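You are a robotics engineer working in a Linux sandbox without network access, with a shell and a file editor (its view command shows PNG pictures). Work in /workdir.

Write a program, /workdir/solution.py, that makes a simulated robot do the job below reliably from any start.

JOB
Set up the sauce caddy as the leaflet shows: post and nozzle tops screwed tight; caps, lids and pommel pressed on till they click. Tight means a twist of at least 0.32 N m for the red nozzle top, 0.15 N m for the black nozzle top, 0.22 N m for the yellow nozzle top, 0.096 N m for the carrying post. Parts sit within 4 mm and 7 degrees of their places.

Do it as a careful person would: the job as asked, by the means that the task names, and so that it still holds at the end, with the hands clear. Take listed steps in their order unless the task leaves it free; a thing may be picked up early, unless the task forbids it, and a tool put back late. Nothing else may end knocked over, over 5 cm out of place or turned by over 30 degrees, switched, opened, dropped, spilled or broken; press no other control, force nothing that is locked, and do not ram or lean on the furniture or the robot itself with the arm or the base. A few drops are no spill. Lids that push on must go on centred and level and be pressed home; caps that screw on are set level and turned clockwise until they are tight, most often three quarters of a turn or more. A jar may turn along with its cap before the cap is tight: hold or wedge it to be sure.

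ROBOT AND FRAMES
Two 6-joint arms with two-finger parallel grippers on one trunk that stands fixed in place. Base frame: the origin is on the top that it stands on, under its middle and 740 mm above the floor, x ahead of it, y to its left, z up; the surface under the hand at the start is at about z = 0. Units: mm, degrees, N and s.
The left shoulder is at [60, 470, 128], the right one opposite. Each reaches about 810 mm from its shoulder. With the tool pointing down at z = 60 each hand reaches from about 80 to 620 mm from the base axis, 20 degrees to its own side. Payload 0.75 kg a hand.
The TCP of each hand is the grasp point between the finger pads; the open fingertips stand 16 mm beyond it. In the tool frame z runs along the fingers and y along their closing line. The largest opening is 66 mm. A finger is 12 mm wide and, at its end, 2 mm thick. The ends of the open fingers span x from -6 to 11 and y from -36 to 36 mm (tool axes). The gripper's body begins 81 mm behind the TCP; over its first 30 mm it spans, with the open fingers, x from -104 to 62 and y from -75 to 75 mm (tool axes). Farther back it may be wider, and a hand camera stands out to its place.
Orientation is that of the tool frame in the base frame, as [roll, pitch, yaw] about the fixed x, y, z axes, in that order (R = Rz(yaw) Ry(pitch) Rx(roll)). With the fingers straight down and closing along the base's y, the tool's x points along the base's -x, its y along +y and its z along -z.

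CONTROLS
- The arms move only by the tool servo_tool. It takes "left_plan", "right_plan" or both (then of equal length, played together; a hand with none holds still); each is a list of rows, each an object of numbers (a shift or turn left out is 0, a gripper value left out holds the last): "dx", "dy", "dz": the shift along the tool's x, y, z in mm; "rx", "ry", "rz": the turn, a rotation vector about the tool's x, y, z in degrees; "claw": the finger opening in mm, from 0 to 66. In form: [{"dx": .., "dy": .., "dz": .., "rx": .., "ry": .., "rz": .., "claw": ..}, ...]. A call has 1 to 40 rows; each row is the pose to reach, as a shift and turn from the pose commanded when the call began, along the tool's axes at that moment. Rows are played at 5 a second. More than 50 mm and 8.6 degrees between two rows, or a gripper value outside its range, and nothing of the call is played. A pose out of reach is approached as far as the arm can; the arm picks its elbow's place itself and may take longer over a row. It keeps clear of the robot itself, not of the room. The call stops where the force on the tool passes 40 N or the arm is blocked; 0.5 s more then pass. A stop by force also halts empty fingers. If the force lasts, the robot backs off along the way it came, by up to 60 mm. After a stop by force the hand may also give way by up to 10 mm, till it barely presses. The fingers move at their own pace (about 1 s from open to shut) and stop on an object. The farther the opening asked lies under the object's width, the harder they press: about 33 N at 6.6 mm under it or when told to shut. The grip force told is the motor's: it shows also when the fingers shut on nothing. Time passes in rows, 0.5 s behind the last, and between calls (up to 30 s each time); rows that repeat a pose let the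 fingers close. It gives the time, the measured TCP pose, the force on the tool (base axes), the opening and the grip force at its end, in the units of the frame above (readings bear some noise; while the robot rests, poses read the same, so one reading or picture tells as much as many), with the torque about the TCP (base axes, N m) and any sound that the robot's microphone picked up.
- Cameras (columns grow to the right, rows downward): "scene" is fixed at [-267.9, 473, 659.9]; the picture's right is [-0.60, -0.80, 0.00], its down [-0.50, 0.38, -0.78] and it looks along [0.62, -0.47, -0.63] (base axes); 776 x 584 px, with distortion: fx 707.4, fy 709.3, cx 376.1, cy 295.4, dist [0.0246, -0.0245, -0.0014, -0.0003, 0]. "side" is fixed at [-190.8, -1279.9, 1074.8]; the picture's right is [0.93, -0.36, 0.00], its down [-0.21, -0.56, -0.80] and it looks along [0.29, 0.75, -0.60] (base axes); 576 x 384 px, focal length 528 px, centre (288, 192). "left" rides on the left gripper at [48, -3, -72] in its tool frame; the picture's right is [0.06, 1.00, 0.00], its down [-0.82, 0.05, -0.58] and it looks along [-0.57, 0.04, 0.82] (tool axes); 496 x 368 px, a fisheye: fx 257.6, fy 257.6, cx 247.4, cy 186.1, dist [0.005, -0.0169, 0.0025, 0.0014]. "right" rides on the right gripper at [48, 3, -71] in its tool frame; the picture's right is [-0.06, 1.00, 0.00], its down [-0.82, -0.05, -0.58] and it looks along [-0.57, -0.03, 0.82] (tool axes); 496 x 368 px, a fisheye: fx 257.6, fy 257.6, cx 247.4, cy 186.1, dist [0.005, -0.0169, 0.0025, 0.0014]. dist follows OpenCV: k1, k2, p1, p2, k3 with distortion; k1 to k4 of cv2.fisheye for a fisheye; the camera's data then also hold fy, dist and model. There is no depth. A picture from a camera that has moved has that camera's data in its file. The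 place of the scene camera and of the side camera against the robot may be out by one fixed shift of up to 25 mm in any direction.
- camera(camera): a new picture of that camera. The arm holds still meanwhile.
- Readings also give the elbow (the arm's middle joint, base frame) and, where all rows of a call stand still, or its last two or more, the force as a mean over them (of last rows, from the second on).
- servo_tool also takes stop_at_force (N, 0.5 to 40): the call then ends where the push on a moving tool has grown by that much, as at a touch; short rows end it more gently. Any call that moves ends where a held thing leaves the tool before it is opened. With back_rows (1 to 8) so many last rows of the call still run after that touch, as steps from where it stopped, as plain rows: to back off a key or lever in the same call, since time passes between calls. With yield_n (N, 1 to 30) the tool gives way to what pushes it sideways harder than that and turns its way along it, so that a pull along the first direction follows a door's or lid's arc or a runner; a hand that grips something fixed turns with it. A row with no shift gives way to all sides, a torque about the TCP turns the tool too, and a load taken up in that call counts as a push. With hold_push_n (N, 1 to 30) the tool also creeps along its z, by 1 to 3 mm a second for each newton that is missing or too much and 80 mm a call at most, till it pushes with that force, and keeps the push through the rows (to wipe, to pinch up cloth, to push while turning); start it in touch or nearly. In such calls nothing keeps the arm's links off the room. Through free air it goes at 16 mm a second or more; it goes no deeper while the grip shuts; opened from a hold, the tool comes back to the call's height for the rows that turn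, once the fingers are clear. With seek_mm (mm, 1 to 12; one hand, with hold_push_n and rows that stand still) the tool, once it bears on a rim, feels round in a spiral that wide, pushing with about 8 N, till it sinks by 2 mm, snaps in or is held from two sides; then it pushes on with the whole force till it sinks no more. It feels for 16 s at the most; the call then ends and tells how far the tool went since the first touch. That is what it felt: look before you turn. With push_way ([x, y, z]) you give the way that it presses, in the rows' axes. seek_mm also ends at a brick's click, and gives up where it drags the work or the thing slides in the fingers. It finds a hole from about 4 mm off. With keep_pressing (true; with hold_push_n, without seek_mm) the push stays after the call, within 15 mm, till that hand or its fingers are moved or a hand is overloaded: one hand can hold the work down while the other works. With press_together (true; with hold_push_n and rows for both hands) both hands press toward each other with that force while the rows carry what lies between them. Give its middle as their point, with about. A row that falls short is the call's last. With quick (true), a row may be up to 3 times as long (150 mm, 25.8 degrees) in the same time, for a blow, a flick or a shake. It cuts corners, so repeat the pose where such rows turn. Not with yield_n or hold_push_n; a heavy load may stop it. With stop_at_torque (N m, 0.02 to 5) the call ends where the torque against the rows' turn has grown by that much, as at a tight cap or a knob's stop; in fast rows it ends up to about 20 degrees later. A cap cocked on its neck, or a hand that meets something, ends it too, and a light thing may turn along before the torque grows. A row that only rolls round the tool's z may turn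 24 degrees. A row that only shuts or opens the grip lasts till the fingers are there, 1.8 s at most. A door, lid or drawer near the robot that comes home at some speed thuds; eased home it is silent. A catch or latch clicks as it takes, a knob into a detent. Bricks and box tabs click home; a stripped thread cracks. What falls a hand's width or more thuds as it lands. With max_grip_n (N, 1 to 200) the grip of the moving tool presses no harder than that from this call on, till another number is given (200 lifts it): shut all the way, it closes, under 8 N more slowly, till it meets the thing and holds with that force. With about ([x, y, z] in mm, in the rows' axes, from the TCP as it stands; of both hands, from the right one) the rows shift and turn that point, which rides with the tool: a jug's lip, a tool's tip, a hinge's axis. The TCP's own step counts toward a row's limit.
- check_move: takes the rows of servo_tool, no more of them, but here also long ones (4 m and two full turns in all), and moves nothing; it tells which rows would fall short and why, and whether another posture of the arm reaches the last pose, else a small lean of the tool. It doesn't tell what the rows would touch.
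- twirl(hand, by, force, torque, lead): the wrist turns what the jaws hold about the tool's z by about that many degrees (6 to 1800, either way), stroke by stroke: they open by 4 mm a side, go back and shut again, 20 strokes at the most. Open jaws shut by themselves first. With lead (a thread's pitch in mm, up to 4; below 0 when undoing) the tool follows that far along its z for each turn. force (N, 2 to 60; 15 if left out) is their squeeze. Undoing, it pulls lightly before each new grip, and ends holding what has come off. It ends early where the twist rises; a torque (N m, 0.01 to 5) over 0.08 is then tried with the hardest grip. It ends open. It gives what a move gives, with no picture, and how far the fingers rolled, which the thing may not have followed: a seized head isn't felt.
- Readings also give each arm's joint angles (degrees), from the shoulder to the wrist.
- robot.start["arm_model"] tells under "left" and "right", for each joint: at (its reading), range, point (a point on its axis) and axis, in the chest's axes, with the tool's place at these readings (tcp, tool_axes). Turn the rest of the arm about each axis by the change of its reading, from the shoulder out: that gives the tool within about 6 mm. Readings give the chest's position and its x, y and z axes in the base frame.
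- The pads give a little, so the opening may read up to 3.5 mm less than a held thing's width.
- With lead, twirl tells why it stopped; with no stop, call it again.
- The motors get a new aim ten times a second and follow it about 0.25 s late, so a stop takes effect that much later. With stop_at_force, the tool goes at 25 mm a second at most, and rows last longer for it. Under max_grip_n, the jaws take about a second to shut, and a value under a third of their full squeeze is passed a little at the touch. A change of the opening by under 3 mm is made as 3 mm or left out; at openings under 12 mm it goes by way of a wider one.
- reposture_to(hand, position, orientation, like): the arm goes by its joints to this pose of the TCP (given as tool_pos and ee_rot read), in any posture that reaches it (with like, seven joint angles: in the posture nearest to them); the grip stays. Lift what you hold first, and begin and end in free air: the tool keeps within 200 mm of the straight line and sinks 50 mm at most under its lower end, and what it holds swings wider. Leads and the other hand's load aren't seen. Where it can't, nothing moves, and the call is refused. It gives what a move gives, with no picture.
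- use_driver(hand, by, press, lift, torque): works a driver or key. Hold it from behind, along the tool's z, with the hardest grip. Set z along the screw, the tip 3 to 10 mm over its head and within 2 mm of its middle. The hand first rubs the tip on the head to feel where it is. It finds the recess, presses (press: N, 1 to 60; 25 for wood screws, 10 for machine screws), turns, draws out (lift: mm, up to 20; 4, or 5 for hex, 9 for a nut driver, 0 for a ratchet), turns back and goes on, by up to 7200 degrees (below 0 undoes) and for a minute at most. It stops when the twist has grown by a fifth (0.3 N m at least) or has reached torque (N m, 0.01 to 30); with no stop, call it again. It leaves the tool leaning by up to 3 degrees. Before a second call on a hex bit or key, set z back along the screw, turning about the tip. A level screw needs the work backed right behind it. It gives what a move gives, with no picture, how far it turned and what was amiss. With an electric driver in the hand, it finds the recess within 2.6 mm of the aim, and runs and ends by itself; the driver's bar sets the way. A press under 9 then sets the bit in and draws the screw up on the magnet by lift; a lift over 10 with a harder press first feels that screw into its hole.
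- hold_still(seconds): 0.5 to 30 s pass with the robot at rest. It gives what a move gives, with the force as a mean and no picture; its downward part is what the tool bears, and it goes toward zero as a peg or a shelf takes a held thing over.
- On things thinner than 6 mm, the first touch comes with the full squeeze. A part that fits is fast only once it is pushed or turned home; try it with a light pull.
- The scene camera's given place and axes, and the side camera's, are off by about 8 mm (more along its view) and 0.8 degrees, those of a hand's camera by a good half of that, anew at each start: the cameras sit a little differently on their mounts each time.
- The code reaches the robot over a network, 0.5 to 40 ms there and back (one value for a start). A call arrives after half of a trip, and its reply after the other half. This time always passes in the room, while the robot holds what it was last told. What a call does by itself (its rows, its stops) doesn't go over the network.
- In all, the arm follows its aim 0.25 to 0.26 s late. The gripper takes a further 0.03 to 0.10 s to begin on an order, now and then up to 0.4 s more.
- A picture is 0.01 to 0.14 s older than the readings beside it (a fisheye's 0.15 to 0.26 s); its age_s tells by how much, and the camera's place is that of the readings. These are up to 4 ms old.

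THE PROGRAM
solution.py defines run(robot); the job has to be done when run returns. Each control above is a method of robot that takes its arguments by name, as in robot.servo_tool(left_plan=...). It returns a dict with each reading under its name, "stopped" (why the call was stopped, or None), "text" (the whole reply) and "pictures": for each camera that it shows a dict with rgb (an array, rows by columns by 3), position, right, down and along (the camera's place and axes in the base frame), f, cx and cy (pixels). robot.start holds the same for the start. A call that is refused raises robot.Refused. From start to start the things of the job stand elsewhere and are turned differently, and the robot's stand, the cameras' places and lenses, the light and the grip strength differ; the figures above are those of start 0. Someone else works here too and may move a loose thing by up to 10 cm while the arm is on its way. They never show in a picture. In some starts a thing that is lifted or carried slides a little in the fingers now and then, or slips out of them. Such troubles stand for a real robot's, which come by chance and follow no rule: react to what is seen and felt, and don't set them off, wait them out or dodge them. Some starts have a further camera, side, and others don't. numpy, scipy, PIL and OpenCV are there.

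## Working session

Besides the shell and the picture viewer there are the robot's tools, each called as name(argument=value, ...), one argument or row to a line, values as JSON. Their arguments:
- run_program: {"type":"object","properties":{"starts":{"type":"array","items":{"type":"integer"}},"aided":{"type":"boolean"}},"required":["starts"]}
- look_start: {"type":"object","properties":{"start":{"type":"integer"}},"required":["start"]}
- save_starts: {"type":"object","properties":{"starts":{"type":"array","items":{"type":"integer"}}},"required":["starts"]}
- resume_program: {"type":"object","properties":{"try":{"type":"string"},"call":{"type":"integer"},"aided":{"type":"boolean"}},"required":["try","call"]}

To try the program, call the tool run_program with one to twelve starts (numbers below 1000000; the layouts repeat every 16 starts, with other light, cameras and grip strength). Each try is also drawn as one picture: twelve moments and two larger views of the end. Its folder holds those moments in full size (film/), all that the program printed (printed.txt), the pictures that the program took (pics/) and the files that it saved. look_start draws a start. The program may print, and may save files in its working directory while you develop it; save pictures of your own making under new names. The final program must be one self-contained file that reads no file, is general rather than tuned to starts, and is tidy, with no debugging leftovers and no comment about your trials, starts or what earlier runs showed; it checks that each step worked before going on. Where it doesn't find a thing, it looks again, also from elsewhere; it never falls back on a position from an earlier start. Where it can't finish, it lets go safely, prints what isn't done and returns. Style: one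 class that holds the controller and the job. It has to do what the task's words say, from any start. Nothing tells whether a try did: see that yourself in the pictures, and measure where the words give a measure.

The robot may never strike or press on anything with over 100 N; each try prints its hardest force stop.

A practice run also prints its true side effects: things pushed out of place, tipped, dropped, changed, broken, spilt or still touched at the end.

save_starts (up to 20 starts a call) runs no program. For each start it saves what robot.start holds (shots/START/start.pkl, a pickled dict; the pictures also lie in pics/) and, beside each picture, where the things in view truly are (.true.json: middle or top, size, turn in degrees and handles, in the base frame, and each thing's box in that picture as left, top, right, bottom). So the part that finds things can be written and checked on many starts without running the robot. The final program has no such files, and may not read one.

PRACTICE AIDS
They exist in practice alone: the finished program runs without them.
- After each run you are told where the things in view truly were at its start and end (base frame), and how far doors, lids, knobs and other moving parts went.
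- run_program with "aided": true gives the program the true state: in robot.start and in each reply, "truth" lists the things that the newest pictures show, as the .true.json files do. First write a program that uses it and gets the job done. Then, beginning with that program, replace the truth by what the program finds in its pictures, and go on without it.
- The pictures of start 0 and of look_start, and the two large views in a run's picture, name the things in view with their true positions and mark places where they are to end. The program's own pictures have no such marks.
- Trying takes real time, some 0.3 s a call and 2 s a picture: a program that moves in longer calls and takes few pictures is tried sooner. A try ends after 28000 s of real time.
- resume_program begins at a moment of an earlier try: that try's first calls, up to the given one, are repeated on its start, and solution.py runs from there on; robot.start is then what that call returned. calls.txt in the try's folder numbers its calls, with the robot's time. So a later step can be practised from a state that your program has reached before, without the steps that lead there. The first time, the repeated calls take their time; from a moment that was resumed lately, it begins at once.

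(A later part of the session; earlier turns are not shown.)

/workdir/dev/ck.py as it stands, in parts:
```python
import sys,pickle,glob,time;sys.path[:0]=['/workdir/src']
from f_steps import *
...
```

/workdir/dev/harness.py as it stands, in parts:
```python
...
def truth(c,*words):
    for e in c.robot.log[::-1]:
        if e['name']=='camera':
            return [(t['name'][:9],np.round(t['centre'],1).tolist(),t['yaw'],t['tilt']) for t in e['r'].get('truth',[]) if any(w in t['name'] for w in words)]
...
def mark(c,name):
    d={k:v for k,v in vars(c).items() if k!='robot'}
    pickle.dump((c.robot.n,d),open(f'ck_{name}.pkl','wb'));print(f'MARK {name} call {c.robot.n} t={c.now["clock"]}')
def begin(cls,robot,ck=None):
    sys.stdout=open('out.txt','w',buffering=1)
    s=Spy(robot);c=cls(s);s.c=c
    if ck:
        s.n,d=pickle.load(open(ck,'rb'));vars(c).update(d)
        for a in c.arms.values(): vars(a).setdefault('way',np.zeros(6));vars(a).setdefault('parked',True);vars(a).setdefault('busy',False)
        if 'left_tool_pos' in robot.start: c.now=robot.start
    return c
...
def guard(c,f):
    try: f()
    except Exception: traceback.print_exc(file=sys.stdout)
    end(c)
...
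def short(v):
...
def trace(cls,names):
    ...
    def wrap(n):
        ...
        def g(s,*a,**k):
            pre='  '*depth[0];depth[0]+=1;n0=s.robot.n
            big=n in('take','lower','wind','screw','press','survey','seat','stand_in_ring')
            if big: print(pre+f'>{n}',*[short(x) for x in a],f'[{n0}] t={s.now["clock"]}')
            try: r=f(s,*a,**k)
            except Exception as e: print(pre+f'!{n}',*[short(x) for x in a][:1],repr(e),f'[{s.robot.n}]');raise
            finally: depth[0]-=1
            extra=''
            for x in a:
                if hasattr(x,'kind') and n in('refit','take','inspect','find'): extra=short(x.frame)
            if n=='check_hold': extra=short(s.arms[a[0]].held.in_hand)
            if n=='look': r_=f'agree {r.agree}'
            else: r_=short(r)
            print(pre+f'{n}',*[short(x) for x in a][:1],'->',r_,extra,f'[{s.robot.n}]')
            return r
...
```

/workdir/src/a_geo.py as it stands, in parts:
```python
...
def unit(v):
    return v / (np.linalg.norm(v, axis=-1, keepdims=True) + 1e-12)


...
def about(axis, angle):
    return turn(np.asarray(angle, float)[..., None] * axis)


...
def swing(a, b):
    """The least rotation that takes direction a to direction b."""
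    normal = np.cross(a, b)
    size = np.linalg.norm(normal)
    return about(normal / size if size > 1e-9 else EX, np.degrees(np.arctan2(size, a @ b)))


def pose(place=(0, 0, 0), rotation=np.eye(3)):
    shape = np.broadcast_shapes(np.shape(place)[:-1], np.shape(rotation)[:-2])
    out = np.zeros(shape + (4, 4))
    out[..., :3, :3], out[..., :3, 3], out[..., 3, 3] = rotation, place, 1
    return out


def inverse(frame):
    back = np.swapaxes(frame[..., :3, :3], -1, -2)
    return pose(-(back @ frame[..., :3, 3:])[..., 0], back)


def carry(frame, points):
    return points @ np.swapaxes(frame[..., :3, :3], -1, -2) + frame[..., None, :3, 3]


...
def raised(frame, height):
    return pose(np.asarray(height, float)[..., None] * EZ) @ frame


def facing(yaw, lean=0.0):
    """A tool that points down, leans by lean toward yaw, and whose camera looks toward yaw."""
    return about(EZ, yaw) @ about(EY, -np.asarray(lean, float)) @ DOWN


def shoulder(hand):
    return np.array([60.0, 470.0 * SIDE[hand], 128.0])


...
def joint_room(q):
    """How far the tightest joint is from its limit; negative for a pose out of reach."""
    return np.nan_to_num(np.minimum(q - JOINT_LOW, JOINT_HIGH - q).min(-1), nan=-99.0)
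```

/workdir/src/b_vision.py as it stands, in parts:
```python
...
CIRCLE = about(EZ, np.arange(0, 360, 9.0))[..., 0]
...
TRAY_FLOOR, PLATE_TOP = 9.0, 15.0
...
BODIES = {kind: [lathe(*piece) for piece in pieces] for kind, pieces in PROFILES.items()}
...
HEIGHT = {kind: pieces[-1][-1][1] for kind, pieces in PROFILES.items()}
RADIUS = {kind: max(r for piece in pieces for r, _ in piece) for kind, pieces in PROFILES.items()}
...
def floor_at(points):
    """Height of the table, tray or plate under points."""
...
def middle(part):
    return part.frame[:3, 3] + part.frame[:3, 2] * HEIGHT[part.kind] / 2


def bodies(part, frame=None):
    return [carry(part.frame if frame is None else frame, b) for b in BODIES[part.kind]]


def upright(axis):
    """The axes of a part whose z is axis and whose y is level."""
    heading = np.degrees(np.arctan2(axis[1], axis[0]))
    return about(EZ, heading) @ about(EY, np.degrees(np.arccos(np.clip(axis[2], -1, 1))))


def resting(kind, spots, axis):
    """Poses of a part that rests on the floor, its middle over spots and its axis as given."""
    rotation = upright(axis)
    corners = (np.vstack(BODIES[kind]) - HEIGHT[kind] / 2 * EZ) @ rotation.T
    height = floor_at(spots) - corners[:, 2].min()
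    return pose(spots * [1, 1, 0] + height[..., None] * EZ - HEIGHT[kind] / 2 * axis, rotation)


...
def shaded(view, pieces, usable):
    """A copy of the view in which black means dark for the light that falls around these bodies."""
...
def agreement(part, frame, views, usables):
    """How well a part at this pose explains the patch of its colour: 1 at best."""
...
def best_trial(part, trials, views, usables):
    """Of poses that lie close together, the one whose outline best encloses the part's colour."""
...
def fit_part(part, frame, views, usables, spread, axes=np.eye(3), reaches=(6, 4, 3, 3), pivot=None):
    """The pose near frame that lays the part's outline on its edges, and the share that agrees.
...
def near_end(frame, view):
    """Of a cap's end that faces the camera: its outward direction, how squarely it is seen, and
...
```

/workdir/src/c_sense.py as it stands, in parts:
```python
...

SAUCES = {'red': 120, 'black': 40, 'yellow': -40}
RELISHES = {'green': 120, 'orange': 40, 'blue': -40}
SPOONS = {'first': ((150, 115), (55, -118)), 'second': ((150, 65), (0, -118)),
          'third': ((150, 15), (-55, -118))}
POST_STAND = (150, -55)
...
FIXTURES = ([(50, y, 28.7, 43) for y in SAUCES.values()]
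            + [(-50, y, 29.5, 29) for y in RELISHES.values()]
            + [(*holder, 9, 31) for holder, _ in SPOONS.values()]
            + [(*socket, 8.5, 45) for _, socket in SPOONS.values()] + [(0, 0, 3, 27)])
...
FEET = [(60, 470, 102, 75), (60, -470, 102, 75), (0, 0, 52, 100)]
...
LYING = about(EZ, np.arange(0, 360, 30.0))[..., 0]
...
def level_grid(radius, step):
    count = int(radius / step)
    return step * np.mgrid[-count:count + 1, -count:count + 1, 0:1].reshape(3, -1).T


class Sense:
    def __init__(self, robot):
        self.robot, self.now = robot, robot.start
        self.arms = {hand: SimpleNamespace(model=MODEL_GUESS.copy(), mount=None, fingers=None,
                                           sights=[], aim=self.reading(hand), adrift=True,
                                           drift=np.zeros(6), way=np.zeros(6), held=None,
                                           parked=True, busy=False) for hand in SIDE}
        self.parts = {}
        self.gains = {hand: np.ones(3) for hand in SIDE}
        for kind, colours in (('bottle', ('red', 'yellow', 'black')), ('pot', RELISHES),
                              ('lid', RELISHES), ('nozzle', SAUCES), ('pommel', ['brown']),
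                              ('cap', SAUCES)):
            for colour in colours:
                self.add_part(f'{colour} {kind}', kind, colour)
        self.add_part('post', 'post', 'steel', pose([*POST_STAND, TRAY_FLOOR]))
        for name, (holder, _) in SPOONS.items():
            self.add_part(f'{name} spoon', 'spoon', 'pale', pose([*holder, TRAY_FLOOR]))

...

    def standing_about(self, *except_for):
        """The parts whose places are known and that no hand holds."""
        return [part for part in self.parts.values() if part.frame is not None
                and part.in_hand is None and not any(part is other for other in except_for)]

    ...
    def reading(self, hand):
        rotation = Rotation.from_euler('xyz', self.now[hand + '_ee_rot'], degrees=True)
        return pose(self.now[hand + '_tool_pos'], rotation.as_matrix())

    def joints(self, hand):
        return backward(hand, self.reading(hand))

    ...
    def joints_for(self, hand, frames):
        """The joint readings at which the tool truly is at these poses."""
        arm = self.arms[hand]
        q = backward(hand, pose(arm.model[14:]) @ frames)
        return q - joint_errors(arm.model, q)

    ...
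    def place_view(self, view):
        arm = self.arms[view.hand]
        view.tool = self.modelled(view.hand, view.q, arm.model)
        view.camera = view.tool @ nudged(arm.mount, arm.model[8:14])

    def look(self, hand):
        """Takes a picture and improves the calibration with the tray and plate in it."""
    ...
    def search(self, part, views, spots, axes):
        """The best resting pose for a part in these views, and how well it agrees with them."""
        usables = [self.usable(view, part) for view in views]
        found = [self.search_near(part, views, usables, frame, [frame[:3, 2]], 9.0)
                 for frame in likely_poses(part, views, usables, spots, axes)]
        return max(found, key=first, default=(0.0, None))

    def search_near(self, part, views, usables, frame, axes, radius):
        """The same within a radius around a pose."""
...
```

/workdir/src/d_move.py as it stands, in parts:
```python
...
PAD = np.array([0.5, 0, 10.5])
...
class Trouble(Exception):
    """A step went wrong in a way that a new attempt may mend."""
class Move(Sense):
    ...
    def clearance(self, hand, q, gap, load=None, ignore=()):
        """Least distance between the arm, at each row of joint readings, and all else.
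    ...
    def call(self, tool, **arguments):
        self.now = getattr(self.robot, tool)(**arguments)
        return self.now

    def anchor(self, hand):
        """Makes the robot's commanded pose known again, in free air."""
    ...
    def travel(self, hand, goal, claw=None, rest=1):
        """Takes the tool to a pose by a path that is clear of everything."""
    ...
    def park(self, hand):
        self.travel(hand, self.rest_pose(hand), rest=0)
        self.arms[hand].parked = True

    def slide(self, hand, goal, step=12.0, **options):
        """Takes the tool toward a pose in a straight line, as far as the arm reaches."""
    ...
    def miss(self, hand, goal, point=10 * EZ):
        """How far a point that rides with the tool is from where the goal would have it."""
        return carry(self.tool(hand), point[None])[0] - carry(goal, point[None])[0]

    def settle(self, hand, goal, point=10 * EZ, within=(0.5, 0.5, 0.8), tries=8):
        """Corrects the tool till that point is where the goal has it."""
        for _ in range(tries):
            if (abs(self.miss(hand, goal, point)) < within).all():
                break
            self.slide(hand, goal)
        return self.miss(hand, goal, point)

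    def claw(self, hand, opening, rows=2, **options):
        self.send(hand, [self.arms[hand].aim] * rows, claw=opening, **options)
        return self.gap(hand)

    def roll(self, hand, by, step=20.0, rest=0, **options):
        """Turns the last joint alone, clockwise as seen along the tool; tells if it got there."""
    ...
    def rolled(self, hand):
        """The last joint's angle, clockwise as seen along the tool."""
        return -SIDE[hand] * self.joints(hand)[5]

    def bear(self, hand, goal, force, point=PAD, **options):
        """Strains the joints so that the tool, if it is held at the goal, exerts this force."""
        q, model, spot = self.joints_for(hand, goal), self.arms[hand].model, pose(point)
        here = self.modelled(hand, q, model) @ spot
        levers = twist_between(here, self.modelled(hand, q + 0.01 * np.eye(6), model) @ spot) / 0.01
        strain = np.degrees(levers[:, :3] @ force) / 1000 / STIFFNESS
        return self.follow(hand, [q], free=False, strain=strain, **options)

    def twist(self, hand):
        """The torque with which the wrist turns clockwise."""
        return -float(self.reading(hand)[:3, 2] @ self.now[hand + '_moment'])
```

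```bash
cd /workdir
cat > src/e_job.py <<'E'
from d_move import *

GRIP_HEIGHT = {'post': 108, 'bottle': 76, 'nozzle': 8, 'cap': 10.5, 'pot': 34, 'lid': 7.5,
               'spoon': 54, 'pommel': 22.5}
LYING_GRIP = {'post': 85, 'bottle': 60, 'nozzle': 8, 'cap': 9.5, 'pot': 24, 'lid': 6, 'spoon': 50,
              'pommel': 22.5}
GRIP_WIDTH = {'post': 18, 'bottle': 48, 'nozzle': 40, 'cap': 14, 'pot': 49, 'lid': 57, 'spoon': 8,
              'pommel': 38}
YAWS = np.arange(0, 360, 15.0)
LEANS = [(lean, lean) for lean in (0, 12, -12, 24, -24, 36, -36, 48, -48)]
TIPPING = [(43, -37), (-37, 43)]
# Where each camera looks to find the loose things: x, y and the way it faces.
SURVEY = {'left': [(60, 400, 70), (130, 230, 0), (40, 130, -80), (-30, 320, -170), (-170, 260, -170)],
          'right': [(80, -280, 0), (40, -110, 80), (-30, -300, 170), (-190, -260, 170)]}
NO_WAY = SimpleNamespace(cost=np.inf)


def cost(way):
    return way.cost


def opening_for(kind):
    return min(OPEN, GRIP_WIDTH[kind] + 22.0)


def approach_to(part):
    """From where, in the tool's frame, the open fingers close in on a part."""
    if part.kind == 'post' and part.frame[2, 2] > 0.7:
        return pose(34 * EX)
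    return pose(-(50 if part.kind == 'bottle' else 38) * EZ)


def heading(vector):
    return np.degrees(np.arctan2(vector[1], vector[0]))


class Handle(Move):
    # ------------------------------------------------------------ looking round

    def rate(self, hand, tools, gap, load=None, ignore=()):
        """A cost for each tool pose: high near limits and things, infinite where it won't do."""
        q = self.joints_for(hand, tools)
        room = joint_room(q)
        costs = np.full(len(q), np.inf)
        if (room > 0).any():
            space = self.clearance(hand, q[room > 0], gap, load, ignore)
            costs[room > 0] = np.where(space > 2, 40 * np.maximum(0, 1 - space / 12) ** 2, np.inf)
        stretched = np.nan_to_num(np.maximum(0, 55 - q[:, 2]) / 10) ** 2
        return costs + 12 * np.maximum(0, 1 - room / 12) + stretched

    def effort(self, hand, tools):
        moves = np.nan_to_num(abs(self.joints_for(hand, tools) - self.joints(hand)).max(-1))
        return moves / 40 + self.arms[hand].parked

    def viewpoint(self, target, distance, hands=tuple(SIDE), yaw=None, slant=8):
        """A hand and a pose from which its camera looks at the target, so far from the vertical."""
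        yaws, leans = (a.ravel() for a in np.meshgrid(YAWS, (0, -12, 12, 24, 36)))
        axes, off = facing(yaws, leans), np.clip(slant - leans, 12, 45)
        best = NO_WAY
        for hand in hands:
            seen_at = self.arms[hand].mount[:3, 3] + distance * about(EY, -off)[..., 2]
            tools = pose(target - (axes @ seen_at[..., None])[..., 0], axes)
            costs = self.rate(hand, tools, OPEN, self.load(hand))
            costs += abs(leans + off - slant) / 6 + abs(leans) / 30 + self.effort(hand, tools) / 3
            if yaw is not None:
                costs += abs((yaws - yaw + 180) % 360 - 180) / 8
            best = min(best, SimpleNamespace(cost=costs.min(), hand=hand, tool=tools[costs.argmin()]),
                       key=cost)
        return best

    def look_from(self, way):
        if np.isinf(way.cost):
            raise Trouble('there is no place to look from')
        self.travel(way.hand, way.tool, claw=OPEN)
        return self.look(way.hand)

    def overview(self, hand):
        """Pictures of all the table on a hand's side."""
        return [self.look_from(self.viewpoint(np.array([x, y, 0]), 385, [hand], yaw))
                for x, y, yaw in SURVEY[hand]]

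    def table_spots(self, hand):
        spots = np.mgrid[-380:290:4.0, -560:620:4.0, 0:1].reshape(3, -1).T
        return spots[(spots[:, 1] * SIDE[hand] > -60)
                     & (spots[:, 0] + self.arms[hand].model[14] > -110)]

    def survey(self):
        """Calibrates both arms on the tray and finds the loose parts."""
        views = {}
        for hand in SIDE:
            self.anchor(hand)
            self.arms[hand].adrift = False
            self.slide(hand, pose([min(0, 225 - self.reading(hand)[0, 3]), 0, 0]) @ self.tool(hand), 35)
        for hand, side in SIDE.items():
            start = np.array([230, 200 * side, 330]) - self.arms[hand].model[14:]
            self.travel(hand, pose(start, DOWN), claw=OPEN)
            views[hand] = [self.look(hand)] + self.overview(hand)
            self.park(hand)
            for view in views[hand]:
                self.place_view(view)
        for part in self.parts.values():
            if part.frame is None:
                hand = 'left' if part.colour in SAUCES else 'right'
                axes = [EZ, *LYING[:6]] if part.kind == 'cap' else [EZ]
                score, frame = self.search(part, views[hand], self.table_spots(hand), axes)
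                part.frame = frame if score > 0.4 else None

    def find(self, part):
        """Looks for a part round where it was last seen, and then all over the table."""
        last, part.frame, part.sure = part.frame, None, False
        axes = [EZ, *(LYING[:6] if part.kind in ('cap', 'pot') else [] if part.kind == 'lid' else LYING)]
        if last is not None:
            centre, views = last[:3, 3] * [1, 1, 0], []
            way = self.viewpoint(centre, 340)
            for _ in range(2):
                views.append(self.look_from(way))
                score, frame = self.search(part, views, centre + level_grid(170, 4.0), axes)
                if score > 0.7 - 0.1 * len(views):
                    part.frame = frame
                    return
                way = self.viewpoint(centre, 340, yaw=heading(way.tool[:3, 0]))
        for hand in sorted(SIDE, key=lambda h: (h == 'left') != (part.colour in SAUCES)):
            score, frame = self.search(part, self.overview(hand), self.table_spots(hand), axes)
            if score > 0.5:
                part.frame = frame
                return
        raise Trouble(f'the {part.name} is nowhere to be seen')

    def best_fit(self, part, view, frames, spread, axes=np.eye(3), pivot=None):
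        """Fits the part's outline from each of these poses; gives the best score and its pose."""
        usable, found = self.usable(view, part), []
        if part.colour == 'black':
            view = shaded(view, bodies(part, frames[0]), usable)
        for k, frame in enumerate(frames):
            frame, score = fit_part(part, frame, [view], [usable], spread, axes, (8, 6, 4, 3, 3), pivot)
            if part.colour not in ('steel', 'pale'):
                score = (score + agreement(part, frame, [view], [usable])) / 2
            found.append((score - 0.05 * (k > 0), frame))
        return max(found, key=first)

    def refit(self, part, view, radius=12.0):
        """Corrects where a loose part is from a near view; tells whether it points as it did."""
        axis = part.frame[:3, 2]
        if part.colour in ('steel', 'pale'):
            score, frame = self.best_fit(part, view, [part.frame], [0.7, 0.7, 0.3, 0.3, 0.3, 0.1])
        else:
            axes = [axis] if abs(axis[2]) > 0.7 else about(EZ, np.arange(-30, 31, 15)) @ axis
            if part.kind == 'cap' and radius > 8:
                axes = [EZ, *about(EZ, YAWS[:12])[..., 0]]
            score, frame = self.search_near(part, [view], [self.usable(view, part)], part.frame,
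                                            axes, radius)
            if score < 0.45:
                raise Trouble(f'the {part.name} is not where it was')
        if part.kind == 'cap':
            outward, squareness, light = near_end(frame, view)
            clear = score > 0.55 and squareness > 0.55 and not 0.33 < light < 0.6
            part.sure = clear or part.sure and abs(axis @ frame[:3, 2]) > 0.75
            if frame[:3, 2] @ (outward * (light - 0.5) if clear else axis) < 0:
                frame = frame @ pose(HEIGHT['cap'] * EZ, DOWN)
        part.frame = pose(frame[:3, 3], swing(axis, frame[:3, 2]) @ part.frame[:3, :3])
        part.score = score
        return axis @ frame[:3, 2] > 0.9

    def inspect(self, cap):
        """Looks at the ends of a tip cap till it is clear which of them is open."""
        for tried in range(4):
            axis, distance = cap.frame[:3, 2], 135 + 10 * tried
            if abs(axis[2]) > 0.7:
                ways = [self.viewpoint(middle(cap), distance, yaw=90 * tried if tried else None, slant=22)]
            else:
                ways = sorted((self.viewpoint(middle(cap), distance, yaw=heading(end), slant=52)
                               for end in (axis, -axis)), key=cost)
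            ways = [way for way in ways if way.cost < 30] or [NO_WAY]
            self.refit(cap, self.look_from(ways[tried % len(ways)]), 15)
            if cap.sure:
                return
        raise Trouble(f'it is not clear which end of the {cap.name} is open')

    def check_hold(self, hand, view):
        """Measures how the held part lies in the fingers."""
        part = self.arms[hand].held
        if self.gap(hand) < GRIP_WIDTH[part.kind] / 2:
            raise Trouble(f'the {part.name} has slipped out')
        pads, grip = view.tool @ pose(PAD), pose(-PAD) @ part.in_hand
        if part.colour in ('steel', 'pale'):
            frames = [pads @ pose(down * EZ, about(EY, tilt)) @ grip
                      for down in (0, 4) for tilt in (0, -2, 2, -5, 5)]
        else:
            x, z, tilt = np.mgrid[-5:5.1:1, -4:8.1:1.5, -12:12.1:3].reshape(3, -1)
            trials = pads @ pose(np.stack([x, 0 * x, z], -1), about(EY, tilt)) @ grip
            frames = [pads @ grip, best_trial(part, trials, [view], [self.usable(view, part)])[1]]
        score, frame = self.best_fit(part, view, frames, [0.6, 0.3, 0.6, 0.3, 0.5, 0.1], pads[:3, :3],
                                     inverse(grip)[:3, 3])
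        if score > 0.45:
            part.in_hand = inverse(view.tool) @ frame
        return score

    # ------------------------------------------------------------ taking and setting down

    def plan(self, part, place, leans, hands=tuple(SIDE), judge=None, ignore=()):
        """The cheapest way to take a part and set it down on a place.

        leans are those of the tool, in pairs for taking and setting down. judge gives a cost
        to each way that the part's axis may then point.
        """
        best, axis = NO_WAY, part.frame[:3, 2]
        gap, approach = opening_for(part.kind), approach_to(part)
        families = [YAWS] if abs(axis[2]) > 0.7 else [[heading(axis) + k] for k in (0, 180)]
        if part.kind == 'cap' and len(families) > 1 and leans is not TIPPING:
            families += [[heading(axis) + k] for k in (90, 270)]
        height = GRIP_HEIGHT[part.kind] if axis[2] > 0.7 else LYING_GRIP[part.kind]
        for (lean, lean_there), hand, yaws in itertools.product(leans, hands, families):
            takes = pose(part.frame[:3, 3] + height * axis, facing(yaws, lean)) @ pose(-PAD)
            grips, axes = inverse(part.frame) @ takes, facing(YAWS, lean_there)
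            turned = axes @ grips[0, :3, :3].T
            liked = abs(lean - 3) / 5 + (np.zeros(len(YAWS)) if judge is None else judge(turned[:, :, 2]))
            if liked.min() >= best.cost:
                continue
            lowest = (np.vstack(BODIES[part.kind]) @ turned[0, 2]).min()
            feet = place - lowest * EZ - HEIGHT[part.kind] / 2 * turned[:, :, 2] * [1, 1, 0]
            puts = pose(feet, turned) @ grips[0]
            take, put = (np.max([self.rate(hand, poses, gap, ignore=[part, *ignore]) for poses
                                 in (tools, raised(tools, rise), tools @ approach)], axis=0)
                         for tools, rise in ((takes, 28), (puts, 40)))
            rolls = [np.nan_to_num(self.joints_for(hand, tools)[:, 5]) for tools in (takes, puts)]
            costs = ((take + self.effort(hand, takes))[:, None] + put + liked
                     + abs(rolls[0][:, None] - rolls[1]) / 60)
            if part.kind == 'spoon' and axis[2] > 0.7:
                costs = np.where(np.eye(len(YAWS)), costs, np.inf)
            i, j = np.unravel_index(costs.argmin(), costs.shape)
            if costs[i, j] < best.cost:
                best = SimpleNamespace(cost=costs[i, j], hand=hand, grip=grips[i], lean=lean,
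                                       goal=puts[j] @ inverse(grips[i]))
        return best

    def free_spots(self, part, middle_y, count=4):
        """Level places near that y of the base with room for the part and a hand."""
        origin = self.arms['left'].model[14:]
        spots = np.mgrid[100:420:15.0, -330:331:15.0, 0:1].reshape(3, -1).T - origin * [1, 1, 0]
        size = max(RADIUS[part.kind], 0 if part.frame[2, 2] > 0.7 else HEIGHT[part.kind] / 2)
        floors = floor_at(spots[:, None] + (size + 14) * CIRCLE)
        spots[:, 2] = floors[:, 0]
        things = [(*fixture[:2], fixture[2] + fixture[3] / 2) for fixture in FIXTURES]
        things += [(x - origin[0], y - origin[1], r + top / 2) for x, y, r, top in FEET]
        things += [(*middle(other)[:2], RADIUS[other.kind] + middle(other)[2])
                   for other in self.standing_about(part)]
        things = np.array(things)
        room = (np.linalg.norm(spots[:, None, :2] - things[:, :2], axis=-1) - things[:, 2]).min(1) - size
        merit = np.minimum(room, 70) - 0.3 * np.hypot(*(spots + origin - [170, middle_y, 0])[:, :2].T)
        merit[(np.ptp(floors, axis=1) > 0) | (room < 12)] = -np.inf
        best = []
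        while len(best) < count and merit.max() > -np.inf:
            best.append(spots[merit.argmax()])
            merit[np.linalg.norm(spots - best[-1], axis=1) < 50] = -np.inf
        return best

    def hand_over(self, part, place, leans, ignore):
        """The cheapest way to set an upright part down where it can better be taken from."""
        best, frame = NO_WAY, part.frame
        for spot in self.free_spots(part, 0):
            way = self.plan(part, spot, LEANS)
            if way.cost < best.cost:
                part.frame = way.goal
                way.cost += self.plan(part, place, leans, ignore=ignore).cost
                part.frame = frame
                best = min(best, way, key=cost)
        return best

    def righting(self, part):
        """The next move that brings a part that lies, or stands on its head, nearer to upright."""
        side = np.sign(middle(part)[1] + self.arms['left'].model[15])
        spots = self.free_spots(part, 0, 3) + self.free_spots(part, 150 * side, 2)

        def upward(axes):
            return np.where(axes[:, 2] > 0.9, 0, np.inf)

        def handy(spot, hand):
            outward = unit((spot + self.arms[hand].model[14:] - shoulder(hand)) * [1, 1, 0])
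            return lambda axes: np.where(abs(axes[:, 2]) < 0.4, 6 + 6 * axes @ outward, np.inf)

        if abs(part.frame[2, 2]) < 0.7:
            way = min((self.plan(part, spot, TIPPING, judge=upward) for spot in spots), key=cost)
            if way.cost < 24:
                return way
        leans = LEANS[:5] if abs(part.frame[2, 2]) < 0.7 else TIPPING
        return min((self.plan(part, spot, leans, [hand], handy(spot, hand))
                    for spot in spots for hand in SIDE), key=cost)

    def grip(self, hand, part):
        """Shuts the fingers on a part, which draws it into their middle."""
        centre = pose(HEIGHT[part.kind] / 2 * EZ)
        gap = self.claw(hand, 0, max_grip_n=200)
        grip = pose(-PAD) @ inverse(self.tool(hand)) @ part.frame
        by_its_ends = abs(grip[1, 2]) > 0.7
        if not -4.5 < gap - (HEIGHT if by_its_ends else GRIP_WIDTH)[part.kind] < 2.5:
            raise Trouble(f'the fingers missed the {part.name}')
        square = unit(grip[:3, 2] * ([0, 1, 0] if by_its_ends else [1, 0, 1]))
        grip = pose(rotation=swing(grip[:3, 2], square)) @ grip @ centre
        grip[1, 3] = 0
        self.arms[hand].held, part.in_hand = part, pose(PAD) @ grip @ inverse(centre)

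    def take(self, part, hand, grip):
        """Picks a part up; tells False, and leaves it, if it has turned meanwhile."""
        approach = approach_to(part)
        self.travel(hand, part.frame @ grip @ approach, claw=opening_for(part.kind))
        if not self.refit(part, self.look(hand)):
            return False
        self.settle(hand, part.frame @ grip @ approach, within=(3, 3, 8), tries=2)
        self.slide(hand, part.frame @ grip)
        self.settle(hand, part.frame @ grip, within=(1.5, 1.5, 2), tries=2)
        if not self.refit(part, self.look(hand), 6):
            self.slide(hand, self.tool(hand) @ approach)
            return False
        self.settle(hand, part.frame @ grip, within=(0.9, 0.9, 1.5), tries=3)
        self.grip(hand, part)
        self.slide(hand, raised(self.tool(hand), 30), 8)
        return True

    def let_go(self, hand, frame):
        """Opens the fingers on the held part, which is then thought to be at frame."""
        arm, part = self.arms[hand], self.arms[hand].held
        self.bear(hand, self.tool(hand), 0 * EZ, claw=opening_for(part.kind), rest=3)
        arm.held, part.in_hand, part.frame = None, None, frame

    def release(self, hand, frame):
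        """Lets go and draws back."""
        part = self.arms[hand].held
        self.let_go(hand, frame)
        self.slide(hand, self.tool(hand) @ approach_to(part), rest=1)

    def set_down(self, hand, tool):
        """Sets the held part on the floor under a pose of the tool."""
        part = self.arms[hand].held
        self.travel(hand, raised(tool, 22))
        self.check_hold(hand, self.look(hand))
        corners = np.vstack(bodies(part, tool @ part.in_hand))
        self.slide(hand, raised(tool, floor_at(corners.mean(0)) - corners[:, 2].min() - 1), 8, free=False)
        frame = self.tool(hand) @ part.in_hand
        axis = np.sign(frame[2, 2]) * EZ if abs(frame[2, 2]) > 0.7 else unit(frame[:3, 2] * [1, 1, 0])
        self.release(hand, resting(part.kind, carry(frame, HEIGHT[part.kind] / 2 * EZ[None])[0], axis))
        self.refit(part, self.look(hand))

    def fetch(self, part, place, leans, ignore=()):
        """Takes a part so that it can be set on its place; gives the hand and the part's goal."""
        for _ in range(8):
            if part.kind == 'cap' and not part.sure:
                self.inspect(part)
            if part.frame[2, 2] > 0.7:
                way = self.plan(part, place, leans, ignore=ignore)
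                detour = way if way.cost < 12 else self.hand_over(part, place, leans, ignore)
                if way.cost < detour.cost + 4:
                    if self.take(part, way.hand, way.grip):
                        return way.hand, way.goal
                    continue
            else:
                detour = self.righting(part)
            if np.isinf(detour.cost):
                break
            if self.take(part, detour.hand, detour.grip):
                self.set_down(detour.hand, detour.goal @ detour.grip)
        raise Trouble(f'there is no way to take the {part.name}')
E
cat > src/f_steps.py <<'E'
from e_job import *

# Steps across a rim, in units of the step that a fit forgives, to try one after another.
HOPS = np.vstack([np.zeros(3), np.zeros(3), CIRCLE[[0, 20, 10, 30]], 1.5 * CIRCLE[5::10], 2 * CIRCLE[::10]])
TIGHT = {'post': 0.096, 'red nozzle': 0.32, 'black nozzle': 0.15, 'yellow nozzle': 0.22}
# How high over the foot of its carrier each kind of part sits, once it is home.
SEAT = {'nozzle': 102, 'cap': 29, 'lid': 35, 'pommel': 158}
# For each kind of part, the heights over its place at which it would catch on a rim and at
# which it is surely past that rim, and how far off the middle it may be.
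ENTRY = {'post': (14, 9, 2.5), 'bottle': (28, 23, 2.0), 'nozzle': (12, 8.5, 1.5), 'cap': (15, 11, 1.5),
         'pot': (14, 9, 2.0), 'lid': (9, 6.5, 1.5), 'spoon': (30, 23, 1.5), 'pommel': (13, 9, 1.5)}
SPOON_LEANS = [(lean, lean) for lean in (24, 36, 48, 56, 64)]


def canted(ring, way, angle):
    """The pose of a bottle that is tipped in its ring, over the edge of its foot."""
    foot = ring - min(2.5, angle / 2.5) * way + RADIUS['bottle'] * np.sin(np.radians(angle)) * EZ
    return pose(foot, about(np.cross(EZ, way), angle))


class Job(Handle):
    # ------------------------------------------------------------ setting parts on their places

    def place_of(self, part):
        if part.carrier is None:
            return np.array([*part.place, PLATE_TOP])
        return self.parts[part.carrier].frame[:3, 3] + SEAT[part.kind] * EZ

    def sight(self, part, view):
        """Corrects where, seen from above, a part and those under it stand on the caddy."""
        trials = pose(level_grid(5, 1)) @ part.frame
        rough = best_trial(part, trials, [view], [self.usable(view, part)])[1]
        score, frame = self.best_fit(part, view, [part.frame, rough], [1, 1, 0.1, 0.01, 0.01, 0.01])
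        if score > 0.5:
            shift = pose((frame - part.frame)[:3, 3] * [1, 1, 0])
            for other in self.standing_about():
                if other is part or other.placed and np.hypot(*(other.frame - frame)[:2, 3]) < 15:
                    other.frame = shift @ other.frame
        return score

    def insert(self, part):
        """Takes a part and lowers it toward its place till its foot has got past the rim there.

        Gives the hand and the tool's pose at which the part would be home.
        """
        rim, entered, hop = ENTRY[part.kind]
        hand, goal = self.fetch(part, self.place_of(part), SPOON_LEANS if part.kind == 'spoon' else LEANS)
        self.travel(hand, raised(goal @ inverse(part.in_hand), rim + 14))
        for offset in hop * HOPS:
            view = self.look(hand)
            self.check_hold(hand, view)
            if part.carrier not in (None, 'post'):
                self.sight(self.parts[part.carrier], view)
            foot = part.in_hand[:3, 3]
            tool = pose(self.place_of(part) + offset, goal[:3, :3]) @ inverse(part.in_hand)
            self.settle(hand, raised(tool, rim + 6), foot, within=(0.6, 0.6, 2.5), tries=6)
            self.slide(hand, raised(tool, entered - 3), 5, free=False, rest=1)
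            print('   entered', self.miss(hand, tool, foot))
            if self.miss(hand, tool, foot)[2] < entered:
                return hand, tool
            self.slide(hand, raised(tool, rim + 12), rest=1)
        raise Trouble(f'the {part.name} does not go in')

    def stand_in(self, part):
        """Stands a bottle or pot in its ring, or a spoon in its socket."""
        hand, tool = self.insert(part)
        self.slide(hand, raised(tool, -1.5), 6, free=False)
        print('   down', self.miss(hand, tool, part.in_hand[:3, 3]))
        self.release(hand, pose(self.place_of(part), (tool @ part.in_hand)[:3, :3]))
        self.refit(part, self.look(hand), 5)
        part.placed = True

    def set_on_thread(self, part):
        hand, tool = self.insert(part)
        self.slide(hand, raised(tool, 2.5), 3, free=False)
        print('   down', self.miss(hand, tool, part.in_hand[:3, 3]))
        self.let_go(hand, pose(self.place_of(part) + 5 * EZ * (part.kind == 'nozzle')))
        part.placed = True

    def press_on(self, part):
        """Sets a cap, lid or pommel on its carrier and presses till it clicks."""
        hand, tool = self.insert(part)
        self.clicked = False
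        self.slide(hand, raised(tool, 1), 3, free=False)
        for force in (6, 12, 18, 24, 30, 36):
            print('   press', force, self.miss(hand, tool, part.in_hand[:3, 3]), self.now[hand + '_force'], self.clicked)
            if not self.clicked:
                self.bear(hand, raised(tool, self.miss(hand, tool)[2]), -force * EZ, rest=2)
        self.release(hand, pose(self.place_of(part)))
        part.placed = True
        print('   sight', self.sight(part, self.look(hand)))
        if not self.clicked:
            raise Trouble(f'the {part.name} did not click')

    # ------------------------------------------------------------ screwing

    def around(self, part, height, yaw):
        """Upright tool poses whose pads are at this height of an upright part."""
        return pose(part.frame[:3, 3] + height * EZ, facing(yaw)) @ pose(-PAD)

    def reach_round(self, part, height):
        """Brings the open hand that has most room for turning round a part."""
        tools, gap = self.around(part, height, YAWS), GRIP_WIDTH[part.kind] + 12
        costs = {hand: np.minimum(self.rate(hand, tools, gap, ignore=[part]), 99) for hand in SIDE}
        hand = min(SIDE, key=lambda h: costs[h].mean() + 2 * self.arms[h].parked)
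        tool = tools[(costs[hand] + 2 * self.effort(hand, tools)).argmin()]
        if np.linalg.norm(self.miss(hand, tool)) > 15:
            self.travel(hand, raised(tool, 15), claw=opening_for(part.kind))
        self.settle(hand, tool, within=(1.5, 1.5, 3), tries=3)
        return hand

    def regrip(self, hand, part, height, rolled, squeeze):
        """Opens the fingers a little, rolls them to this angle, and grips the part again."""
        tool = self.around(part, height, heading(-self.tool(hand)[:3, 0]))
        self.bear(hand, tool, 0 * EZ, claw=GRIP_WIDTH[part.kind] + 12, rest=2)
        self.roll(hand, rolled - self.rolled(hand), 24)
        tool = self.around(part, height, heading(-self.tool(hand)[:3, 0]))
        self.settle(hand, tool, within=(0.8, 0.8, 1.8), tries=4)
        if abs(self.claw(hand, 0, max_grip_n=squeeze) - GRIP_WIDTH[part.kind] + 1.5) > 3:
            raise Trouble(f'the {part.name} is not between the fingers')

    def stroke(self, hand, part, height, squeeze, push, torque):
        """Turns a part clockwise as far as the wrist goes; tells whether it ran freely."""
        self.regrip(hand, part, height, -145, squeeze)
        if push:
            self.bear(hand, self.tool(hand), -push * EZ)
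        return self.roll(hand, 145 - self.rolled(hand), 12, stop_at_torque=torque)

    def tighten(self, hand, part, steps):
        """Turns the gripped part on in small steps; tells whether it got tight."""
        twists, wanted = [0.0], 1.25 * TIGHT[part.name] + 0.07
        for _ in range(steps):
            self.roll(hand, 4, 4, rest=3)
            twists.append(self.twist(hand))
            if np.mean(twists[-2:]) > wanted and len(twists) > 2:
                self.roll(hand, 4, 4, rest=3)
                print('   twists', np.round(100 * np.array(twists + [self.twist(hand)])))
                return True
        print('   twists', np.round(100 * np.array(twists)))
        return False

    def screw_post(self, post):
        hand = self.reach_round(post, 115)
        for _ in range(9):
            if not self.stroke(hand, post, 115, 15, 0, 0.1):
                self.regrip(hand, post, 115, min(self.rolled(hand), 40), 200)
                if self.tighten(hand, post, 20):
                    self.claw(hand, opening_for('post'))
                    return
        raise Trouble('the post does not get tight')

    def wedging(self, hand, nozzle, bottle, ring):
        """The way to cant a bottle, and the grip on its top, that leave most room for turning."""
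        inward = unit((shoulder(hand) - self.arms[hand].model[14:] - ring) * [1, 1, 0])
        grips = pose((SEAT['nozzle'] + 8) * EZ, facing(YAWS)) @ pose(-PAD)
        load, choices = (nozzle, pose(PAD + 8 * EZ, DOWN)), []
        for way in about(EZ, YAWS)[..., 0]:
            costs = np.max([self.rate(hand, canted(ring, way, angle) @ grips, 40, load, [bottle])
                            for angle in (0, 9, 18)], axis=0)
            costs = np.max([np.roll(costs, k) for k in range(5)], axis=0) + 0.01 * costs
            choices.append((costs.min() - 3 * way @ inward, way, grips[costs.argmin()]))
        cost, way, grip = min(choices, key=first)
        if np.isinf(cost):
            raise Trouble(f'there is no room to wedge the {bottle.name}')
        return way, grip

    def tighten_wedged(self, hand, nozzle, bottle):
        """Cants the bottle till it jams in its ring, tightens its top, and sets it upright again."""
        ring = self.place_of(bottle)
        way, grip = self.wedging(hand, nozzle, bottle, ring)
        self.regrip(hand, nozzle, 8, -SIDE[hand] * self.joints_for(hand, pose(ring) @ grip)[5], 200)
        self.slide(hand, canted(ring, way, 11) @ grip, 5, free=False)
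        for angle in (12.5, 14.5):
            self.bear(hand, canted(ring, way, angle) @ grip, 4 * way - 4 * EZ, rest=1)
            print('   cant', angle, self.miss(hand, canted(ring, way, angle) @ grip), way)
            tight = self.tighten(hand, nozzle, 7)
            tool = about(np.cross(EZ, way), -angle) @ self.tool(hand)[:3, :3]
            grip = inverse(pose(ring)) @ self.around(nozzle, 8, heading(-tool[:, 0]))
            if tight:
                break
        self.slide(hand, raised(pose(ring) @ grip, 2), 5, free=False)
        self.slide(hand, raised(pose(ring) @ grip, -1), 3, free=False)
        return tight

    def screw_nozzle(self, nozzle):
        """Runs a top down under a push that keeps its bottle still, then tightens it."""
        bottle = self.parts[nozzle.carrier]
        bottle.frame = pose(self.place_of(bottle))
        nozzle.frame = pose(self.place_of(nozzle) + 5 * EZ)
        hand = self.reach_round(nozzle, 8)
        for count in range(7):
            free = self.stroke(hand, nozzle, 8, 200, 12, 0.15)
            nozzle.frame = pose(self.place_of(nozzle) + max(0, 3 - 2 * count) * EZ)
            if (count >= 2 or not free) and self.tighten_wedged(hand, nozzle, bottle):
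                self.bear(hand, self.tool(hand), 0 * EZ, claw=opening_for('nozzle'), rest=3)
                self.slide(hand, raised(self.tool(hand), 40), rest=1)
                nozzle.frame = pose(self.place_of(nozzle))
                self.sight(nozzle, self.look(hand))
                return
        raise Trouble(f'the {nozzle.name} does not get tight')

    # ------------------------------------------------------------ the job

    def mount(self, part):
        if part.frame is None:
            self.find(part)
        if part.kind in ('post', 'nozzle'):
            if not part.placed:
                self.set_on_thread(part)
            (self.screw_post if part.kind == 'post' else self.screw_nozzle)(part)
        elif part.carrier is None:
            self.stand_in(part)
        else:
            self.press_on(part)
        part.done = True
E
python - <<'E'
p='/workdir/src/c_sense.py';s=open(p).read()
a=s.index("        for kind, colours in (('bottle'");b=s.index("    def standing_about")
s=s[:a]+'''        self.clicked = False
        self.add_part('post', 'steel', place=(0, 0), frame=pose([*POST_STAND, TRAY_FLOOR]))
        for colour, y in SAUCES.items():
            self.add_part(f'{colour} bottle', colour, place=(50, y))
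        for kind, carrier in (('nozzle', 'bottle'), ('cap', 'nozzle')):
            for colour in SAUCES:
                self.add_part(f'{colour} {kind}', colour, carrier=f'{colour} {carrier}')
        for colour, y in RELISHES.items():
            self.add_part(f'{colour} pot', colour, place=(-50, y))
        for colour in RELISHES:
            self.add_part(f'{colour} lid', colour, carrier=f'{colour} pot')
        for name, (holder, socket) in SPOONS.items():
            self.add_part(f'{name} spoon', 'pale', place=socket, frame=pose([*holder, TRAY_FLOOR]))
        self.add_part('pommel', 'brown', carrier='post')

    def add_part(self, name, colour, place=None, carrier=None, frame=None):
        """Notes a part, in the leaflet's order; it belongs on a place of the plate or on a carrier."""
        self.parts[name] = SimpleNamespace(name=name, kind=name.split()[-1], colour=colour,
                                           place=place, carrier=carrier, frame=frame, in_hand=None,
                                           sure=False, placed=False, done=False)

'''+s[b:]
s=s.replace("SAUCES = {'red': 120, 'black': 40, 'yellow': -40}","SAUCES = {'yellow': -40, 'black': 40, 'red': 120}")
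s=s.replace("""SPOONS = {'first': ((150, 115), (55, -118)), 'second': ((150, 65), (0, -118)),
          'third': ((150, 15), (-55, -118))}""","""SPOONS = {'first': ((150, 15), (-55, -118)), 'second': ((150, 65), (0, -118)),
          'third': ((150, 115), (55, -118))}""")
open(p,'w').write(s)
p='/workdir/src/d_move.py';s=open(p).read()
s=s.replace("""        self.now = getattr(self.robot, tool)(**arguments)
""","""        self.now = getattr(self.robot, tool)(**arguments)
        self.clicked |= 'click' in self.now['text']
""")
open(p,'w').write(s)
p='/workdir/dev/harness.py';s=open(p).read()
s=s.replace("""        s.n,d=pickle.load(open(ck,'rb'));vars(c).update(d)
""","""        s.n,d=pickle.load(open(ck,'rb'));P=c.parts;vars(c).update(d);upgrade(c,P)
""")
s+='''
def upgrade(c,P):
    "old checkpoints -> current part list"
    old=c.parts
    if 'brown pommel' in old:
        old['pommel']=old.pop('brown pommel');old['first spoon'],old['third spoon']=old['third spoon'],old['first spoon']
        for k,p in P.items():
            p.frame=old[k].frame
            if p.place is not None and np.hypot(*(p.frame[:2,3]-p.place))<6 or p.kind=='nozzle' and p.frame[2,3]>100: p.placed=p.done=True
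        c.parts=P
    else:
        for k,p in P.items():
            for a,v in vars(p).items(): vars(old[k]).setdefault(a,v)
'''
s=s.replace("big=n in('take','lower','wind','screw','press','survey','seat','stand_in_ring')","big=n in('take','mount','survey','recover')")
s=s.replace("if hasattr(x,'kind') and n in('refit','take','inspect','find'): extra=short(x.frame)","if hasattr(x,'kind') and n in('refit','inspect','find','sight'): extra=('%.2f '%x.score if n=='refit' else '')+short(x.frame)")
open(p,'w').write(s)
E
cat > solution.py <<'E'
import sys; sys.path[:0]=['/workdir/src','/workdir/dev']
from f_steps import *
from harness import *
def run(robot):
    c=begin(trace(Job,'mount take refit check_hold hand_over righting inspect find set_down sight reach_round'),robot,'/workdir/runs/031_start0/ck_black.pkl')
    def f():
        for p in c.parts.values():
            if p.done: continue
            try: c.mount(p)
            except Trouble:
                traceback.print_exc(limit=-1,file=sys.stdout)
                for h,a in c.arms.items():
                    if a.held is not None: return
                    if not a.parked: c.claw(h,66);c.slide(h,c.tool(h)@pose(-40*EZ))
            print(truth(c,p.colour if p.kind!='spoon' else 'spoon'));mark(c,p.name.replace(' ','_'))
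    guard(c,f)
E
```

```text
(no output)
```

resume_program(
  try="031_start0",
  call=394,
  aided=true,
)

```text
start 0: the program ran to its end; ended at 1118 s after 511 calls; force stops 0; side effects: none; picture: runs/032_start0/film.png
truly, at the start (base frame, mm): red squeeze bottle middle [328.0, 292.0, 66.0], turned -123.0 degrees; black squeeze bottle middle [392.0, 144.0, 66.0], turned 97.0 degrees; yellow squeeze bottle middle [133.0, 331.0, 57.0], turned -159.0 degrees; green relish pot middle [407.0, -275.0, 31.0], turned -90.0 degrees; relish spoon middle [427.0, 60.0, 60.0], turned -90.0 degrees; orange relish pot middle [212.0, -292.0, 31.0], turned -44.0 degrees; relish spoon middle [427.0, 10.0, 60.0], turned -90.0 degrees; blue relish pot middle [341.0, -260.0, 31.0], turned -5.0 degrees; relish spoon middle [427.0, -40.0, 60.0], turned -90.0 degrees; red nozzle top middle [407.0, 218.0, 31.0], turned -90.0 degrees; red tip cap middle [154.0, 141.0, 7.0], turned 59.0 degrees; black nozzle top middle [205.0, 224.0, 31.0], turned 33.0 degrees; black tip cap middle [398.0, 368.0, 7.0], turned -128.0 degrees; yellow nozzle top middle [317.0, 218.0, 31.0], turned -90.0 degrees; yellow tip cap middle [362.0, 375.0, 7.0], turned 38.0 degrees; green pot lid middle [219.0, -373.0, 15.0], turned -177.0 degrees
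truly, at the end (base frame, mm): red squeeze bottle middle [326.0, 62.0, 72.0], turned 29.0 degrees; black squeeze bottle middle [325.0, -18.0, 72.0], turned 40.0 degrees; yellow squeeze bottle middle [324.0, -98.0, 72.0], turned 147.0 degrees; green relish pot middle [395.0, -224.0, 31.0], turned -89.0 degrees; relish spoon middle [329.0, -176.0, 66.0], turned -95.0 degrees; orange relish pot middle [226.0, -18.0, 37.0], turned -36.0 degrees; relish spoon middle [274.0, -174.0, 66.0], turned -103.0 degrees; blue relish pot middle [225.0, -99.0, 37.0], turned 66.0 degrees; relish spoon middle [219.0, -175.0, 66.0], turned -95.0 degrees; red nozzle top middle [326.0, 62.0, 138.0], turned 85.0 degrees; red tip cap middle [129.0, 196.0, 7.0], turned 14.0 degrees; black nozzle top middle [325.0, -18.0, 138.0], turned -8.0 degrees; black tip cap middle [398.0, 368.0, 7.0], turned -128.0 degrees; yellow nozzle top middle [324.0, -98.0, 138.0], turned -174.0 degrees; yellow tip cap middle [324.0, -98.0, 156.0], turned 37.0 degrees; green pot lid middle [219.0, -373.0, 15.0], turned -177.0 degrees
```

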